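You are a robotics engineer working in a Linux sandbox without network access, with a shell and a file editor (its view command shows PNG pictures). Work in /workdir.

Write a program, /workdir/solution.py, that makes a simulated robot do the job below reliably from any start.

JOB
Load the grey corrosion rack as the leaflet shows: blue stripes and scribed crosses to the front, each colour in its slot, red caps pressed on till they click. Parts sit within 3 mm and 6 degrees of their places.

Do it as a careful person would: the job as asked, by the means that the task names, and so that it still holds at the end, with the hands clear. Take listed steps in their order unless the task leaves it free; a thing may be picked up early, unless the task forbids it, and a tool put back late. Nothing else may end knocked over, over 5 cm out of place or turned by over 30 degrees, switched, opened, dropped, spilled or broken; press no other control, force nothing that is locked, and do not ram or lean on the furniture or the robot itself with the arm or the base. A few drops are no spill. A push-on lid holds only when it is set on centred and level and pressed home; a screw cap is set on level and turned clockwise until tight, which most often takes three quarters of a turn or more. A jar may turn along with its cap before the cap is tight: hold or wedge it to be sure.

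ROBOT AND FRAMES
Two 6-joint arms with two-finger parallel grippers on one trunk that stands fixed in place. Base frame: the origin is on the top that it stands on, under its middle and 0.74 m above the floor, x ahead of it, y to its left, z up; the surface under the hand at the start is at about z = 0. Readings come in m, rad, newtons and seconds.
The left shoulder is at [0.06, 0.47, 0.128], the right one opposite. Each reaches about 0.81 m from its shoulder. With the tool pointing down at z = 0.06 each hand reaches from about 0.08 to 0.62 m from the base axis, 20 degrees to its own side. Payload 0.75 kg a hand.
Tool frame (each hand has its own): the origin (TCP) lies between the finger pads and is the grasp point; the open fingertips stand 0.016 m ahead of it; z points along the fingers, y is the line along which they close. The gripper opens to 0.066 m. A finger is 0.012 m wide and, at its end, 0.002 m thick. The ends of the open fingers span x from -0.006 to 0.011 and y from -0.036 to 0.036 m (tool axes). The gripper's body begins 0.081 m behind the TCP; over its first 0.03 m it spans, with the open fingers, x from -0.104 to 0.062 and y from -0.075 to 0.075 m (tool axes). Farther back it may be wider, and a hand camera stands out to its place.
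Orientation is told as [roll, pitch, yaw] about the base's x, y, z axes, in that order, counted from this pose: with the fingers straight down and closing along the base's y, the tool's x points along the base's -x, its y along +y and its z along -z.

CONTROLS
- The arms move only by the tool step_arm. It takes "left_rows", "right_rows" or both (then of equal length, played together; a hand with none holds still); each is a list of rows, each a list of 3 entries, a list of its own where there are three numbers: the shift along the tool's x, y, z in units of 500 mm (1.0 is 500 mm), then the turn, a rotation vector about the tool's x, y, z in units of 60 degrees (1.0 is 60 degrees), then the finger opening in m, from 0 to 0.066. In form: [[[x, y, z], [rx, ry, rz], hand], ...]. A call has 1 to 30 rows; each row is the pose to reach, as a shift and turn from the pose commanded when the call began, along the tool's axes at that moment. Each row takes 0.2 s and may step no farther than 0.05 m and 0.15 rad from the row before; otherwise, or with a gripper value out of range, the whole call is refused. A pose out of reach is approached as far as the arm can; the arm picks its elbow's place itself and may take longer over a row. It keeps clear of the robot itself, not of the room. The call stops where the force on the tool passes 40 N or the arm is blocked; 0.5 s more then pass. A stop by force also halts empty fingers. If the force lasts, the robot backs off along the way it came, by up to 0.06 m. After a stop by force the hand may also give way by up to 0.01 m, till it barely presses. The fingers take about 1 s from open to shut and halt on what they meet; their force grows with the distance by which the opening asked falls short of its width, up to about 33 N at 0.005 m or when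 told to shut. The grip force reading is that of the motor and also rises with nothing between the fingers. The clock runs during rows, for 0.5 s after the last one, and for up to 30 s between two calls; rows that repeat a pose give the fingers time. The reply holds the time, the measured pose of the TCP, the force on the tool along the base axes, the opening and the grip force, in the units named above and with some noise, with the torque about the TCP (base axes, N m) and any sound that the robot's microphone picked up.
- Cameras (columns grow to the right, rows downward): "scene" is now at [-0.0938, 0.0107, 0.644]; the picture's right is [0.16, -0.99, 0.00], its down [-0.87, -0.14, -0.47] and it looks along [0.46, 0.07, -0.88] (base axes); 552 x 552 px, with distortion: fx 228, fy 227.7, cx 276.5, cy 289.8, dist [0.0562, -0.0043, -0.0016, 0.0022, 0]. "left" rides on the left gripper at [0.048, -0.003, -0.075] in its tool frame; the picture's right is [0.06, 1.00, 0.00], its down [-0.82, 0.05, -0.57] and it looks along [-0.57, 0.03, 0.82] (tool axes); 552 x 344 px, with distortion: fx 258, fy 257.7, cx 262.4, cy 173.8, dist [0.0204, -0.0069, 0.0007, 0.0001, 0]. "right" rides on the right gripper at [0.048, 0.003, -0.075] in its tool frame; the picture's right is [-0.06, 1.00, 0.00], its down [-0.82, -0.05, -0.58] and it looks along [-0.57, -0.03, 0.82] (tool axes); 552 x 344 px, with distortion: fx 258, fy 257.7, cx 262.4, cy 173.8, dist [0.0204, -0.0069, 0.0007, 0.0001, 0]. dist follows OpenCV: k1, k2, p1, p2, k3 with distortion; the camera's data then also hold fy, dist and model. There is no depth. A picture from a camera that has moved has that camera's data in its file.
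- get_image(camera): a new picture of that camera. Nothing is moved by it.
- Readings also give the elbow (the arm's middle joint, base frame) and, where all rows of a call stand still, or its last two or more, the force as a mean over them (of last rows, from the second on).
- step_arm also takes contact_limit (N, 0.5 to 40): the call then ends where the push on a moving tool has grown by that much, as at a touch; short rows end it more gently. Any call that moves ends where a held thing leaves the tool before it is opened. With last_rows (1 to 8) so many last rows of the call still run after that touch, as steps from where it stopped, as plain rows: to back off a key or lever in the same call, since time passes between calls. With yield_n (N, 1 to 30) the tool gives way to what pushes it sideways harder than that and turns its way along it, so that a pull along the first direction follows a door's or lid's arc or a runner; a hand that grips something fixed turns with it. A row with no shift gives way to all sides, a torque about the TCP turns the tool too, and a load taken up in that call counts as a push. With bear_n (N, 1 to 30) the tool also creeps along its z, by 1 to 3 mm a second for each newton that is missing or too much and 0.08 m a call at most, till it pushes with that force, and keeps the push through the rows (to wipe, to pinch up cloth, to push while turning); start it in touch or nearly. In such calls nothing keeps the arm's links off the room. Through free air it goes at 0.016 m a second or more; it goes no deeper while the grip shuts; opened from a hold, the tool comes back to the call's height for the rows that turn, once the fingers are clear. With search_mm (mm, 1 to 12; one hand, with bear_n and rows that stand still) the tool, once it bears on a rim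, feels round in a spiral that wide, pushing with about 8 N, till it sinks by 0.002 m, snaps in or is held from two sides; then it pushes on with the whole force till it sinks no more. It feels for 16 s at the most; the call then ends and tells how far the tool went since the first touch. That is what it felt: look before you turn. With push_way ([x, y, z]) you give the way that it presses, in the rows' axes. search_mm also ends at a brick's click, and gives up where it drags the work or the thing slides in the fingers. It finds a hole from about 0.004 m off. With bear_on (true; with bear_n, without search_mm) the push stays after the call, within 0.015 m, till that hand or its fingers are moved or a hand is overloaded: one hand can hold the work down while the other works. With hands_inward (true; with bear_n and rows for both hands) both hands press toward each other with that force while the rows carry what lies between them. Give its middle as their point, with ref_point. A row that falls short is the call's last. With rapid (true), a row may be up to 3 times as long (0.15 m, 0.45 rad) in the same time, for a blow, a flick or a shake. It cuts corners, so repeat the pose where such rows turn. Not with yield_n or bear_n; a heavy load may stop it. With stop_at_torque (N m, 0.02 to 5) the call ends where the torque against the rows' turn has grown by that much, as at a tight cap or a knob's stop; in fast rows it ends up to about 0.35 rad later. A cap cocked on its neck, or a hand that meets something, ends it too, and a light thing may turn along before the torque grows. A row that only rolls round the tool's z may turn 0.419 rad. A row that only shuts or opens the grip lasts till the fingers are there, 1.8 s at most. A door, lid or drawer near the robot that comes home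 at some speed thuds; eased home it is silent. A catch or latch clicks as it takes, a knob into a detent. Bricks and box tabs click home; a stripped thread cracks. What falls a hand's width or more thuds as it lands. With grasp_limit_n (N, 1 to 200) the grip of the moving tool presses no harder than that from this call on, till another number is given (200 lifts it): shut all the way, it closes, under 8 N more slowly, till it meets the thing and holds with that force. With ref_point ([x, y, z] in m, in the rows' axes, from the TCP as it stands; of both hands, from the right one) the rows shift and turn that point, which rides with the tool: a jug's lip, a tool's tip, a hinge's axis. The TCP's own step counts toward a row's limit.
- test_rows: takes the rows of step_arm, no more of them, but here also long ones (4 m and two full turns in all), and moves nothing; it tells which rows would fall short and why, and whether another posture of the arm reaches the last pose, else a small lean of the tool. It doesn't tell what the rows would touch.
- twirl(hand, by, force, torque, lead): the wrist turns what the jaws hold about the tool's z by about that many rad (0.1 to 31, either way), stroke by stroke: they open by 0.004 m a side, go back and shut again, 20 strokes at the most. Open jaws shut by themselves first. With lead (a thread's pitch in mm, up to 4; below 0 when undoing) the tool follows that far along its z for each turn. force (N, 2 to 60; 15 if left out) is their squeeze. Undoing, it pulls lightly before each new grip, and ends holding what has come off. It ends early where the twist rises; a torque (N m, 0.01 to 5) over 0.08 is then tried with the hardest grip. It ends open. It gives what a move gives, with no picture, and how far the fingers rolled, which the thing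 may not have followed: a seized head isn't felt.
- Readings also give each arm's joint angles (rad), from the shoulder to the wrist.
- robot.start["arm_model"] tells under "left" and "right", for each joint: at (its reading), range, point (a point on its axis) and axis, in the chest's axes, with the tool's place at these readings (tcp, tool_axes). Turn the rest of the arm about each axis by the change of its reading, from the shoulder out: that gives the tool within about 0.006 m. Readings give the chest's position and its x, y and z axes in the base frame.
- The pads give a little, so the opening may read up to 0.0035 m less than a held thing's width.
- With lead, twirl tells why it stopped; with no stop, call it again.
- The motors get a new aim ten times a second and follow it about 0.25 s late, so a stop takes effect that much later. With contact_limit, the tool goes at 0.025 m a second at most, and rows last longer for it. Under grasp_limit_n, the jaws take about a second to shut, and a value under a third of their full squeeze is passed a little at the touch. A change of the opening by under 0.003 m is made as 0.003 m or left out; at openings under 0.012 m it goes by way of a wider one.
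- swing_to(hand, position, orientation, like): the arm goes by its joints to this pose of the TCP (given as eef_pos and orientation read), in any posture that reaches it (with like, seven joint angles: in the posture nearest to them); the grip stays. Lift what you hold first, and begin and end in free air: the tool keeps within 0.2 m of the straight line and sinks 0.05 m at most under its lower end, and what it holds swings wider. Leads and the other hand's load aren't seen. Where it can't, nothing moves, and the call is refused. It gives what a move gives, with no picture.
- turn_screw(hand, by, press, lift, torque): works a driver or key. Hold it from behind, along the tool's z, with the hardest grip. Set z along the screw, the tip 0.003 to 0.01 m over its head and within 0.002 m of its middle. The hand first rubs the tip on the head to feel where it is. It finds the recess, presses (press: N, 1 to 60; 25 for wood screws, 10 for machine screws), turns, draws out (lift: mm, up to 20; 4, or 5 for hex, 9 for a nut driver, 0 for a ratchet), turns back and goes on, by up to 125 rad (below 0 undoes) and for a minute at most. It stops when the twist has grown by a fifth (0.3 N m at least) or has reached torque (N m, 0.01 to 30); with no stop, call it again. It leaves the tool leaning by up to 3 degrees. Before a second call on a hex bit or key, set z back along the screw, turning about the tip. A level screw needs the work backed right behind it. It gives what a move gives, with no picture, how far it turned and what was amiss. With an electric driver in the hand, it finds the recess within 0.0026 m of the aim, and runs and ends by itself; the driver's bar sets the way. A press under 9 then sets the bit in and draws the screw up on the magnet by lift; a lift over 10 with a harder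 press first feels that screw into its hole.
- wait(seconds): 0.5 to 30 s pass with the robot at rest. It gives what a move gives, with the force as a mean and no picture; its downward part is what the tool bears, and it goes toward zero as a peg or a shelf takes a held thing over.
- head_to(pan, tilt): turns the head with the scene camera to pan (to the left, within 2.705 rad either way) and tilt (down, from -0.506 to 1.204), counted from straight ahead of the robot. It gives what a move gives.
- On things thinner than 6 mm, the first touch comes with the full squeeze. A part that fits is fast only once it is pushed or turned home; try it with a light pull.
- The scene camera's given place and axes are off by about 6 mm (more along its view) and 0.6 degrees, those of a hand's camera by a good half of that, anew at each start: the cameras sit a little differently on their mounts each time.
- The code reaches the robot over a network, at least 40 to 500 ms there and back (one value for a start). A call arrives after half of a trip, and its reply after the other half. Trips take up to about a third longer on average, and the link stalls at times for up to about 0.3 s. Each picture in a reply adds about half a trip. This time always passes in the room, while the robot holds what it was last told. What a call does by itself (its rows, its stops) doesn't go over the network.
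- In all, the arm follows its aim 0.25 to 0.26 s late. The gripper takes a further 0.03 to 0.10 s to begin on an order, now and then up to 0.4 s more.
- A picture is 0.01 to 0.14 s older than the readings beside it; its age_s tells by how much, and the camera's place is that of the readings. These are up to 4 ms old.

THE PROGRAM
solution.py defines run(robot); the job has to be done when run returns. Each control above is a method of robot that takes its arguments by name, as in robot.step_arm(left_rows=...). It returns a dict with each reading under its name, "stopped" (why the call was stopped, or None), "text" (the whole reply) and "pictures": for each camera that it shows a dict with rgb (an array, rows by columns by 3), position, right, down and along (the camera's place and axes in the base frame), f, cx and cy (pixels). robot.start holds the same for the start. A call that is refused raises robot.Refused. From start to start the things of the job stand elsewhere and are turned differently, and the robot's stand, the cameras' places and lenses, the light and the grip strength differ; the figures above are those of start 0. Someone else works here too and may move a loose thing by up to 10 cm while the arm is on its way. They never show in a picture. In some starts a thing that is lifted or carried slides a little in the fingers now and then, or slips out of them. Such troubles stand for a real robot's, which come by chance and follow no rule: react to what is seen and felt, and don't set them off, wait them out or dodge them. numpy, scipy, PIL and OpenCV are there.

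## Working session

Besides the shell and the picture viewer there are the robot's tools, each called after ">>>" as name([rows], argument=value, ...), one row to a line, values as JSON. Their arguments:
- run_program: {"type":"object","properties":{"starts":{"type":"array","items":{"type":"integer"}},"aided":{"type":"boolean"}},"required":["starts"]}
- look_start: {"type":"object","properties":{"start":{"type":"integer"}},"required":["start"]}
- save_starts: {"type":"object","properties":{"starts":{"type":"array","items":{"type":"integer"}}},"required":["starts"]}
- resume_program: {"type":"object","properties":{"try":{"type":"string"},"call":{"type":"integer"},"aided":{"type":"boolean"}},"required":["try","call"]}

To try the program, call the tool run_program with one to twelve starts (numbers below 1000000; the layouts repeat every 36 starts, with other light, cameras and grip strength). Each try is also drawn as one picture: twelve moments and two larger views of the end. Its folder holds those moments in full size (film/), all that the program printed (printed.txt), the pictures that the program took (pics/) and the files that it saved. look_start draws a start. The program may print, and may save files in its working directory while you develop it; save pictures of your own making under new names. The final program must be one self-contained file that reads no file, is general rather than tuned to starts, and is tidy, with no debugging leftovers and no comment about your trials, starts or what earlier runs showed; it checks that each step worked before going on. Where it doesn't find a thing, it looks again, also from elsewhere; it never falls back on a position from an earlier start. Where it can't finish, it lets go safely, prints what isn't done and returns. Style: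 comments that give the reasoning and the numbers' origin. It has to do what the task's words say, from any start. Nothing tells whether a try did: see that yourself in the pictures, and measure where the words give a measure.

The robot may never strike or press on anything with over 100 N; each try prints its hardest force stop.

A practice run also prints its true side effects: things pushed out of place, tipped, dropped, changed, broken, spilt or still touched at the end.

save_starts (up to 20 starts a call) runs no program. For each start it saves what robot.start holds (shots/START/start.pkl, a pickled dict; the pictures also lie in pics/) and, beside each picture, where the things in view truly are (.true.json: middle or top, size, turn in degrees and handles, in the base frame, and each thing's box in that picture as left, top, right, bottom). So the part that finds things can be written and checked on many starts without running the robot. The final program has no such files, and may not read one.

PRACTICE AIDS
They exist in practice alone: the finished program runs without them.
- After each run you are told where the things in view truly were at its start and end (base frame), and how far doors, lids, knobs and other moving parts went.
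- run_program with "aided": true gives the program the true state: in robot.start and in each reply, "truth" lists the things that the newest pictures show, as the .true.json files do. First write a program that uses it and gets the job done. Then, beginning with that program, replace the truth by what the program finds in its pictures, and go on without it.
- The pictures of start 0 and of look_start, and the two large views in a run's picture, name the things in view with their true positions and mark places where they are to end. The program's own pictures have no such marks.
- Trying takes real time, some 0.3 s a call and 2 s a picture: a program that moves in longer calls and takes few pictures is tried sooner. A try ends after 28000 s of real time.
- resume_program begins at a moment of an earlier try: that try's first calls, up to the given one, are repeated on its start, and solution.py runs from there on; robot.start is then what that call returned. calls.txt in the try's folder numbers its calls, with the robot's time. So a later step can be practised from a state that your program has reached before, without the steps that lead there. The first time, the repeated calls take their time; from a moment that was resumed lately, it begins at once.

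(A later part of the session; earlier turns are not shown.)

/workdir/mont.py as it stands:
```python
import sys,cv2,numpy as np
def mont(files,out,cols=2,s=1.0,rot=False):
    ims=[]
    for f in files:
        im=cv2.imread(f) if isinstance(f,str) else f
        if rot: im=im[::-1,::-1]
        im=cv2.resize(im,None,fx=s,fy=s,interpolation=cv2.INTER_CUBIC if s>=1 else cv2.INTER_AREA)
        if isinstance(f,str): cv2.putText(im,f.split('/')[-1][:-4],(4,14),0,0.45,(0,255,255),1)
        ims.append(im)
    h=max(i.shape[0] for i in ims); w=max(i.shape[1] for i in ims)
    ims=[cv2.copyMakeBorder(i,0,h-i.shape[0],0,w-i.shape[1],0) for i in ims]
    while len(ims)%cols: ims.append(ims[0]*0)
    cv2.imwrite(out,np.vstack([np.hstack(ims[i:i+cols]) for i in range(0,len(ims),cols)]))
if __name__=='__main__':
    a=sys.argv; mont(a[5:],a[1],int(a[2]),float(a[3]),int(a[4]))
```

>>> run_program(starts=[0,1,2,3])

```text
start 0: the program ran to its end; ended at 45 s after 20 calls; force stops 0; side effects: none; picture: runs/015_start0/film.png
truly, at the start (base frame, m): slotted bar middle [0.429, 0.463, 0.011], turned -95.0 degrees; slotted bar middle [0.513, 0.424, 0.011], turned -92.0 degrees; scribed panel middle [0.277, 0.519, 0.051], turned -68.0 degrees; scribed panel middle [0.218, 0.496, 0.051], turned -68.0 degrees; scribed panel middle [0.322, 0.408, 0.051], turned -68.0 degrees; scribed panel middle [0.262, 0.384, 0.051], turned -68.0 degrees; scribed panel middle [0.344, 0.352, 0.051], turned -68.0 degrees; scribed panel middle [0.284, 0.328, 0.051], turned -68.0 degrees; scribed panel middle [0.299, 0.464, 0.051], turned -68.0 degrees; scribed panel middle [0.24, 0.44, 0.051], turned -68.0 degrees; rod sample middle [0.163, -0.244, 0.057], turned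 -95.0 degrees; measuring tube middle [0.328, -0.185, 0.06], turned -95.0 degrees; fog funnel middle [0.218, -0.155, 0.046], turned 176.0 degrees; rod sample middle [0.159, -0.294, 0.057], turned -95.0 degrees; measuring tube middle [0.32, -0.28, 0.06], turned -95.0 degrees; fog funnel middle [0.475, -0.324, 0.036], turned -47.0 degrees
truly, at the end (base frame, m): slotted bar middle [0.429, 0.463, 0.011], turned -95.0 degrees; slotted bar middle [0.513, 0.424, 0.011], turned -92.0 degrees; scribed panel middle [0.277, 0.519, 0.051], turned -68.0 degrees; scribed panel middle [0.218, 0.496, 0.051], turned -68.0 degrees; scribed panel middle [0.322, 0.408, 0.051], turned -68.0 degrees; scribed panel middle [0.262, 0.384, 0.051], turned -68.0 degrees; scribed panel middle [0.344, 0.352, 0.051], turned -68.0 degrees; scribed panel middle [0.284, 0.328, 0.051], turned -68.0 degrees; scribed panel middle [0.299, 0.464, 0.051], turned -68.0 degrees; scribed panel middle [0.24, 0.44, 0.051], turned -68.0 degrees; rod sample middle [0.163, -0.244, 0.057], turned -95.0 degrees; measuring tube middle [0.328, -0.185, 0.06], turned -95.0 degrees; fog funnel middle [0.218, -0.155, 0.046], turned 176.0 degrees; rod sample middle [0.159, -0.294, 0.057], turned -95.0 degrees; measuring tube middle [0.32, -0.28, 0.06], turned -95.0 degrees; fog funnel middle [0.475, -0.324, 0.036], turned -47.0 degrees
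Traceback (most recent call last):
  File "/workdir/dev.py", line 129, in main
    try: script(C,r)
         ~~~~~~^^^^^
  File "solution.py", line 5, in script
    j=C.Job(robot); j.survey()
                    ~~~~~~~~^^
  File "/workdir/dev.py", line 79, in g
    try: r=f(*a,**k)
           ~^^^^^^^^
  File "/workdir/core.py", line 1515, in survey
    self.calibrate()
    ~~~~~~~~~~~~~~^^
  File "/workdir/core.py", line 1462, in calibrate
    raise Trouble(f"the {arm.hand} camera saw too little of the rack")
core.Trouble: the left camera saw too little of the rack

start 1: the program ran to its end; ended at 62 s after 32 calls; force stops 0; side effects: none; picture: runs/015_start1/film.png
truly, at the start (base frame, m): slotted bar middle [0.333, 0.36, 0.011], turned -113.0 degrees; slotted bar middle [0.476, 0.316, 0.011], turned -85.0 degrees; scribed panel middle [0.209, 0.295, 0.051], turned -92.0 degrees; scribed panel middle [0.145, 0.297, 0.051], turned -92.0 degrees; scribed panel middle [0.204, 0.175, 0.051], turned -92.0 degrees; scribed panel middle [0.14, 0.177, 0.051], turned -92.0 degrees; scribed panel middle [0.202, 0.115, 0.051], turned -92.0 degrees; scribed panel middle [0.138, 0.118, 0.051], turned -92.0 degrees; scribed panel middle [0.207, 0.235, 0.051], turned -92.0 degrees; scribed panel middle [0.143, 0.237, 0.051], turned -92.0 degrees; rod sample middle [0.23, -0.349, 0.057], turned -76.0 degrees; measuring tube middle [0.367, -0.239, 0.06], turned -76.0 degrees; fog funnel middle [0.519, -0.457, 0.036], turned -146.0 degrees; rod sample middle [0.243, -0.398, 0.057], turned -76.0 degrees; measuring tube middle [0.391, -0.332, 0.06], turned -76.0 degrees; fog funnel middle [0.488, -0.325, 0.036], turned 0.0 degrees
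truly, at the end (base frame, m): slotted bar middle [0.333, 0.36, 0.011], turned -113.0 degrees; slotted bar middle [0.476, 0.316, 0.011], turned -85.0 degrees; scribed panel middle [0.209, 0.295, 0.051], turned -92.0 degrees; scribed panel middle [0.145, 0.297, 0.051], turned -92.0 degrees; scribed panel middle [0.204, 0.175, 0.051], turned -92.0 degrees; scribed panel middle [0.14, 0.177, 0.051], turned -92.0 degrees; scribed panel middle [0.202, 0.115, 0.051], turned -92.0 degrees; scribed panel middle [0.138, 0.118, 0.051], turned -92.0 degrees; scribed panel middle [0.207, 0.235, 0.051], turned -92.0 degrees; scribed panel middle [0.143, 0.237, 0.051], turned -92.0 degrees; rod sample middle [0.23, -0.349, 0.057], turned -76.0 degrees; measuring tube middle [0.367, -0.239, 0.06], turned -76.0 degrees; fog funnel middle [0.519, -0.457, 0.036], turned -146.0 degrees; rod sample middle [0.243, -0.398, 0.057], turned -76.0 degrees; measuring tube middle [0.391, -0.332, 0.06], turned -76.0 degrees; fog funnel middle [0.488, -0.325, 0.036], turned 0.0 degrees
   self.travel(arm, arm.solutions(tool_pose((0.25, 0.55 * SIDE[arm.hand], 0.28)))[0])
    ~~~~~~~~~~~^^^^^^^^^^^^^^^^^^^^^^^^^^^^^^^^^^^^^^^^^^^^^^^^^^^^^^^^^^^^^^^^^^^^^^^
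  File "/workdir/dev.py", line 79, in g
    try: r=f(*a,**k)
           ~^^^^^^^^
  File "/workdir/core.py", line 1316, in travel
    self.travel(arm, via, False)
    ~~~~~~~~~~~^^^^^^^^^^^^^^^^^
  File "/workdir/dev.py", line 79, in g
    try: r=f(*a,**k)
           ~^^^^^^^^
  File "/workdir/core.py", line 1312, in travel
    raise Trouble(f"the {arm.hand} arm has no free way")
core.Trouble: the right arm has no free way

start 2: the program ran to its end; ended at 33 s after 18 calls; force stops 0; side effects: none; picture: runs/015_start2/film.png
truly, at the start (base frame, m): slotted bar middle [0.379, 0.317, 0.011], turned -94.0 degrees; slotted bar middle [0.45, 0.267, 0.011], turned -85.0 degrees; scribed panel middle [0.283, 0.391, 0.051], turned -100.0 degrees; scribed panel middle [0.219, 0.401, 0.051], turned -100.0 degrees; scribed panel middle [0.262, 0.272, 0.051], turned -100.0 degrees; scribed panel middle [0.199, 0.283, 0.051], turned -100.0 degrees; scribed panel middle [0.252, 0.213, 0.051], turned -100.0 degrees; scribed panel middle [0.189, 0.224, 0.051], turned -100.0 degrees; scribed panel middle [0.272, 0.331, 0.051], turned -100.0 degrees; scribed panel middle [0.209, 0.342, 0.051], turned -100.0 degrees; rod sample middle [0.207, -0.365, 0.057], turned -88.0 degrees; measuring tube middle [0.364, -0.286, 0.06], turned -88.0 degrees; fog funnel middle [0.563, -0.315, 0.036], turned 74.0 degrees; rod sample middle [0.209, -0.415, 0.057], turned -88.0 degrees; measuring tube middle [0.367, -0.382, 0.06], turned -88.0 degrees; fog funnel middle [0.283, -0.539, 0.036], turned 76.0 degrees
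truly, at the end (base frame, m): slotted bar middle [0.379, 0.317, 0.011], turned -94.0 degrees; slotted bar middle [0.45, 0.267, 0.011], turned -85.0 degrees; scribed panel middle [0.283, 0.391, 0.051], turned -100.0 degrees; scribed panel middle [0.219, 0.401, 0.051], turned -100.0 degrees; scribed panel middle [0.262, 0.272, 0.051], turned -100.0 degrees; scribed panel middle [0.199, 0.283, 0.051], turned -100.0 degrees; scribed panel middle [0.252, 0.213, 0.051], turned -100.0 degrees; scribed panel middle [0.189, 0.224, 0.051], turned -100.0 degrees; scribed panel middle [0.272, 0.331, 0.051], turned -100.0 degrees; scribed panel middle [0.209, 0.342, 0.051], turned -100.0 degrees; rod sample middle [0.207, -0.365, 0.057], turned -88.0 degrees; measuring tube middle [0.364, -0.286, 0.06], turned -88.0 degrees; fog funnel middle [0.563, -0.315, 0.036], turned 74.0 degrees; rod sample middle [0.209, -0.415, 0.057], turned -88.0 degrees; measuring tube middle [0.367, -0.382, 0.06], turned -88.0 degrees; fog funnel middle [0.283, -0.539, 0.036], turned 76.0 degrees
    self.travel(arm, arm.solutions(tool_pose((0.25, 0.55 * SIDE[arm.hand], 0.28)))[0])
    ~~~~~~~~~~~^^^^^^^^^^^^^^^^^^^^^^^^^^^^^^^^^^^^^^^^^^^^^^^^^^^^^^^^^^^^^^^^^^^^^^^
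  File "/workdir/dev.py", line 79, in g
    try: r=f(*a,**k)
           ~^^^^^^^^
  File "/workdir/core.py", line 1316, in travel
    self.travel(arm, via, False)
    ~~~~~~~~~~~^^^^^^^^^^^^^^^^^
  File "/workdir/dev.py", line 79, in g
    try: r=f(*a,**k)
           ~^^^^^^^^
  File "/workdir/core.py", line 1312, in travel
    raise Trouble(f"the {arm.hand} arm has no free way")
core.Trouble: the left arm has no free way

start 3: the program ran to its end; ended at 31 s after 17 calls; force stops 0; side effects: none; picture: runs/015_start3/film.png
truly, at the start (base frame, m): slotted bar middle [0.411, 0.228, 0.011], turned -87.0 degrees; slotted bar middle [0.507, 0.187, 0.011], turned -87.0 degrees; scribed panel middle [0.248, 0.299, 0.051], turned -69.0 degrees; scribed panel middle [0.188, 0.276, 0.051], turned -69.0 degrees; scribed panel middle [0.291, 0.187, 0.051], turned -69.0 degrees; scribed panel middle [0.231, 0.164, 0.051], turned -69.0 degrees; scribed panel middle [0.312, 0.131, 0.051], turned -69.0 degrees; scribed panel middle [0.253, 0.108, 0.051], turned -69.0 degrees; scribed panel middle [0.269, 0.243, 0.051], turned -69.0 degrees; scribed panel middle [0.209, 0.22, 0.051], turned -69.0 degrees; rod sample middle [0.337, -0.408, 0.057], turned -92.0 degrees; measuring tube middle [0.5, -0.342, 0.06], turned -92.0 degrees; fog funnel middle [0.204, -0.376, 0.036], turned -63.0 degrees; rod sample middle [0.335, -0.458, 0.057], turned -92.0 degrees; measuring tube middle [0.496, -0.438, 0.06], turned -92.0 degrees; fog funnel middle [0.259, -0.582, 0.036], turned -12.0 degrees
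truly, at the end (base frame, m): slotted bar middle [0.411, 0.228, 0.011], turned -87.0 degrees; slotted bar middle [0.507, 0.187, 0.011], turned -87.0 degrees; scribed panel middle [0.248, 0.299, 0.051], turned -69.0 degrees; scribed panel middle [0.188, 0.276, 0.051], turned -69.0 degrees; scribed panel middle [0.291, 0.187, 0.051], turned -69.0 degrees; scribed panel middle [0.231, 0.164, 0.051], turned -69.0 degrees; scribed panel middle [0.312, 0.131, 0.051], turned -69.0 degrees; scribed panel middle [0.253, 0.108, 0.051], turned -69.0 degrees; scribed panel middle [0.269, 0.243, 0.051], turned -69.0 degrees; scribed panel middle [0.209, 0.22, 0.051], turned -69.0 degrees; rod sample middle [0.337, -0.408, 0.057], turned -92.0 degrees; measuring tube middle [0.5, -0.342, 0.06], turned -92.0 degrees; fog funnel middle [0.204, -0.376, 0.036], turned -63.0 degrees; rod sample middle [0.335, -0.458, 0.057], turned -92.0 degrees; measuring tube middle [0.496, -0.438, 0.06], turned -92.0 degrees; fog funnel middle [0.259, -0.582, 0.036], turned -12.0 degrees
Traceback (most recent call last):
  File "/workdir/dev.py", line 129, in main
    try: script(C,r)
         ~~~~~~^^^^^
  File "solution.py", line 5, in script
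    j=C.Job(robot); j.survey()
                    ~~~~~~~~^^
  File "/workdir/dev.py", line 79, in g
    try: r=f(*a,**k)
           ~^^^^^^^^
  File "/workdir/core.py", line 1515, in survey
    self.calibrate()
    ~~~~~~~~~~~~~~^^
  File "/workdir/core.py", line 1462, in calibrate
    raise Trouble(f"the {arm.hand} camera saw too little of the rack")
core.Trouble: the left camera saw too little of the rack
```

```bash
cd /workdir && for s in 0 1; do grep -v 'File\|^    [ a-z~]' runs/015_start$s/trace.txt | cut -c1-170 | head -48; done; grep -c . v/tp.txt; python mont.py v/a.png 4 0.36 0 runs/015_start0/ov/*.jpg runs/015_start1/ov/*.jpg
```

```text
   5    7       recognise rack 0.94 [380.1  95.4   0.1] [-0. -0.  1.]
   5    7       recognise leaflet 1.38 [543.6   6.8   7.1] [0.5 0.  0.9]
   5    7    find_rack -> None cpu 0.6
   8   17       fit rack 1v 0.25 [-3.3 -0.9  0.1  0.8  0.1 -1.2]
   9   17 REFUSED swing_to it found no way there; nothing moved
  11   21       fit rack 1v 0.29 [ 1.5 -1.6  2.5  1.5  0.3 -1.2]
  14   29       fit rack 1v 0.45 [ 2.1 -1.9 -4.9  1.9  0.2 -0.5]
  16   33       fit rack 1v 0.92 [-0.4 -2.5 -5.   3.5 -2.2  2.9]
  19   42       fit rack 1v 0.87 [-6.  -7.6  6.7  0.3 -2.6  0.2]
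  19   42    adjust rms [6.7 7.1] rack [367.6  97.7] -0.7 cpu 0.1
  19   42        [ 14.7   4.8  -2.1 -15.1  28.2 -13.5   0.    0.1  -0.1   0.6  -1.1   0.   -0.2  -0.3   0.4   0.2   0.2  -0.5   0.   -0.   -0. ]
  19   42        [0. 0. 0. 0. 0. 0. 0. 0. 0. 0. 0. 0. 0. 0. 0. 0. 0. 0. 0. 0. 0.]
  20   45 survey cpu 5.0 [0. 0. 0. 0. 0. 0.]
  20   45 Traceback (most recent call last):
core.Trouble: the left camera saw too little of the rack

  20   45 done real 44 cpu 5 {'swing_to': [9.0, 25.0, 38.0], 'head_to': [1.0, 1.0, 2.0], 'wait': [1.0, 1.0, 2.0], 'get_image': [6.0, 5.0, 0.0], 'step_arm': [2.0, 3.0, 4.0
   5    7       recognise rack 1.00 [367.4   4.6  -0. ] [ 0. -0.  1.]
   5    7       recognise rack 0.22 [-102.3  561.3    0. ] [-0. -0.  1.]
   5    7       recognise leaflet 0.81 [578.9   8.3   7. ] [ 0.5 -0.   0.9]
   5    7    find_rack -> None cpu 1.0
   8   14       fit rack 1v 0.91 [ 0.1  0.9 -4.9 -1.5  2.3 -2.6]
  10   16       fit rack 1v 0.82 [ 2.4 -4.7 -2.3 -1.4  2.5 -3.3]
  10   16    adjust rms [3.2 3.1] rack [361.  -1.] 0.9 cpu 0.1
  10   16        [ 2.1 -4.5  2.9 27.4 12.5  7.9  0.  -0.1  0.1 -1.3 -0.   0.   0.4  0.1 -0.1  0.   0.5  0.7  0.   0.   0. ]
  10   16        [0. 0. 0. 0. 0. 0. 0. 0. 0. 0. 0. 0. 0. 0. 0. 0. 0. 0. 0. 0. 0.]
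  12   22       fit rack 1v 0.91 [ 2.7 -1.2 -2.6 -0.3  0.6  0.1]
  14   26       fit rack 1v 0.83 [-0.3  8.6  6.4 -1.4 -0.8  0.1]
  16   30       fit rack 1v 0.88 [-1.1  2.8  6.  -1.3  0.1 -0.4]
  19   36       fit rack 1v 0.57 [ 9.5  5.8  9.  -2.4  0.6  1.9]
  19   36    adjust rms [ 7.6  4.9 10.5  8.3  5.2 11.6] rack [359.6  -0. ] 0.9 cpu 0.3
  19   36        [ 2.3  5.7  0.  35.2 13.7  5.2  0.   0.1 -0.   0.9  0.   0.  -0.2 -0.1 -0.1  0.  -0.5 -0.   0.   0.  -0. ]
  19   36        [0. 0. 0. 0. 0. 0. 0. 0. 0. 0. 0. 0. 0. 0. 0. 0. 0. 0. 0. 0. 0.]
  22   43       fit rack 1v 0.44 [ 0.6  1.1 -5.4 -1.5 -3.3  0.3]
  25   48       fit rack 1v 0.89 [ -0.4   4.4 -10.2  -1.2  -3.4   0.4]
  28   54       fit rack 1v 0.83 [-2.5 -2.7 -0.3 -2.2 -5.5 -4. ]
  28   54    adjust rms [ 4.1  2.3  6.8  8.2  3.1 11.5 20.  24.5] rack [362.2  -1.7] 1.0 cpu 0.4
  28   54        [-0.4  5.  -3.  39.1 13.6  1.7 -0.   0.  -0.1  0.7  0.   0.  -0.6 -0.1  0.  -0.  -0.7 -0.3  0.  -0.  -0. ]
  28   54        [ -2.3  -1.7  -3.8  20.3 -21.5   6.8   0.   -0.   -0.   -1.3   0.7  -0.    0.3   0.4   0.2  -0.7   0.3   0.5   0.    0.    0. ]
  30   58       fit rack 1v 0.87 [-11.2  -0.    9.   -1.5  -3.6  -4.4]
  32   62       fit rack 1v 0.80 [-3.7 -2.6  6.6 -1.5 -0.7 -0.2]
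  32   62    adjust rms [ 4.7  1.9  4.5  5.4  5.4  9.2 10.8 12.7 10.9 10.2] rack [363.4  -0.9] 1.5 cpu 0.6
  32   62        [ 2.3  7.2 -4.6 41.9 16.6 -3.4  0.   0.  -0.1  1.3  0.8  0.  -1.  -0.2 -0.3  0.2 -1.2 -0.7 -0.  -0.  -0. ]
  32   62        [-12.7   2.   -1.6  37.2 -19.3  22.5  -0.   -0.   -0.   -1.4   0.4  -0.    0.2   0.1   0.4  -0.2  -0.3   0.9   0.    0.   -0. ]
  32   62 survey cpu 9.0 [0. 0. 0. 0. 0. 0.]
  32   62 Traceback (most recent call last):
core.Trouble: the right arm has no free way

  32   62 done real 64 cpu 9 {'swing_to': [16.0, 40.0, 58.0], 'head_to': [1.0, 1.0, 1.0], 'wait': [1.0, 1.0, 1.0], 'get_image': [12.0, 9.0, 0.0], 'step_arm': [2.0, 2.0, 2
5
```

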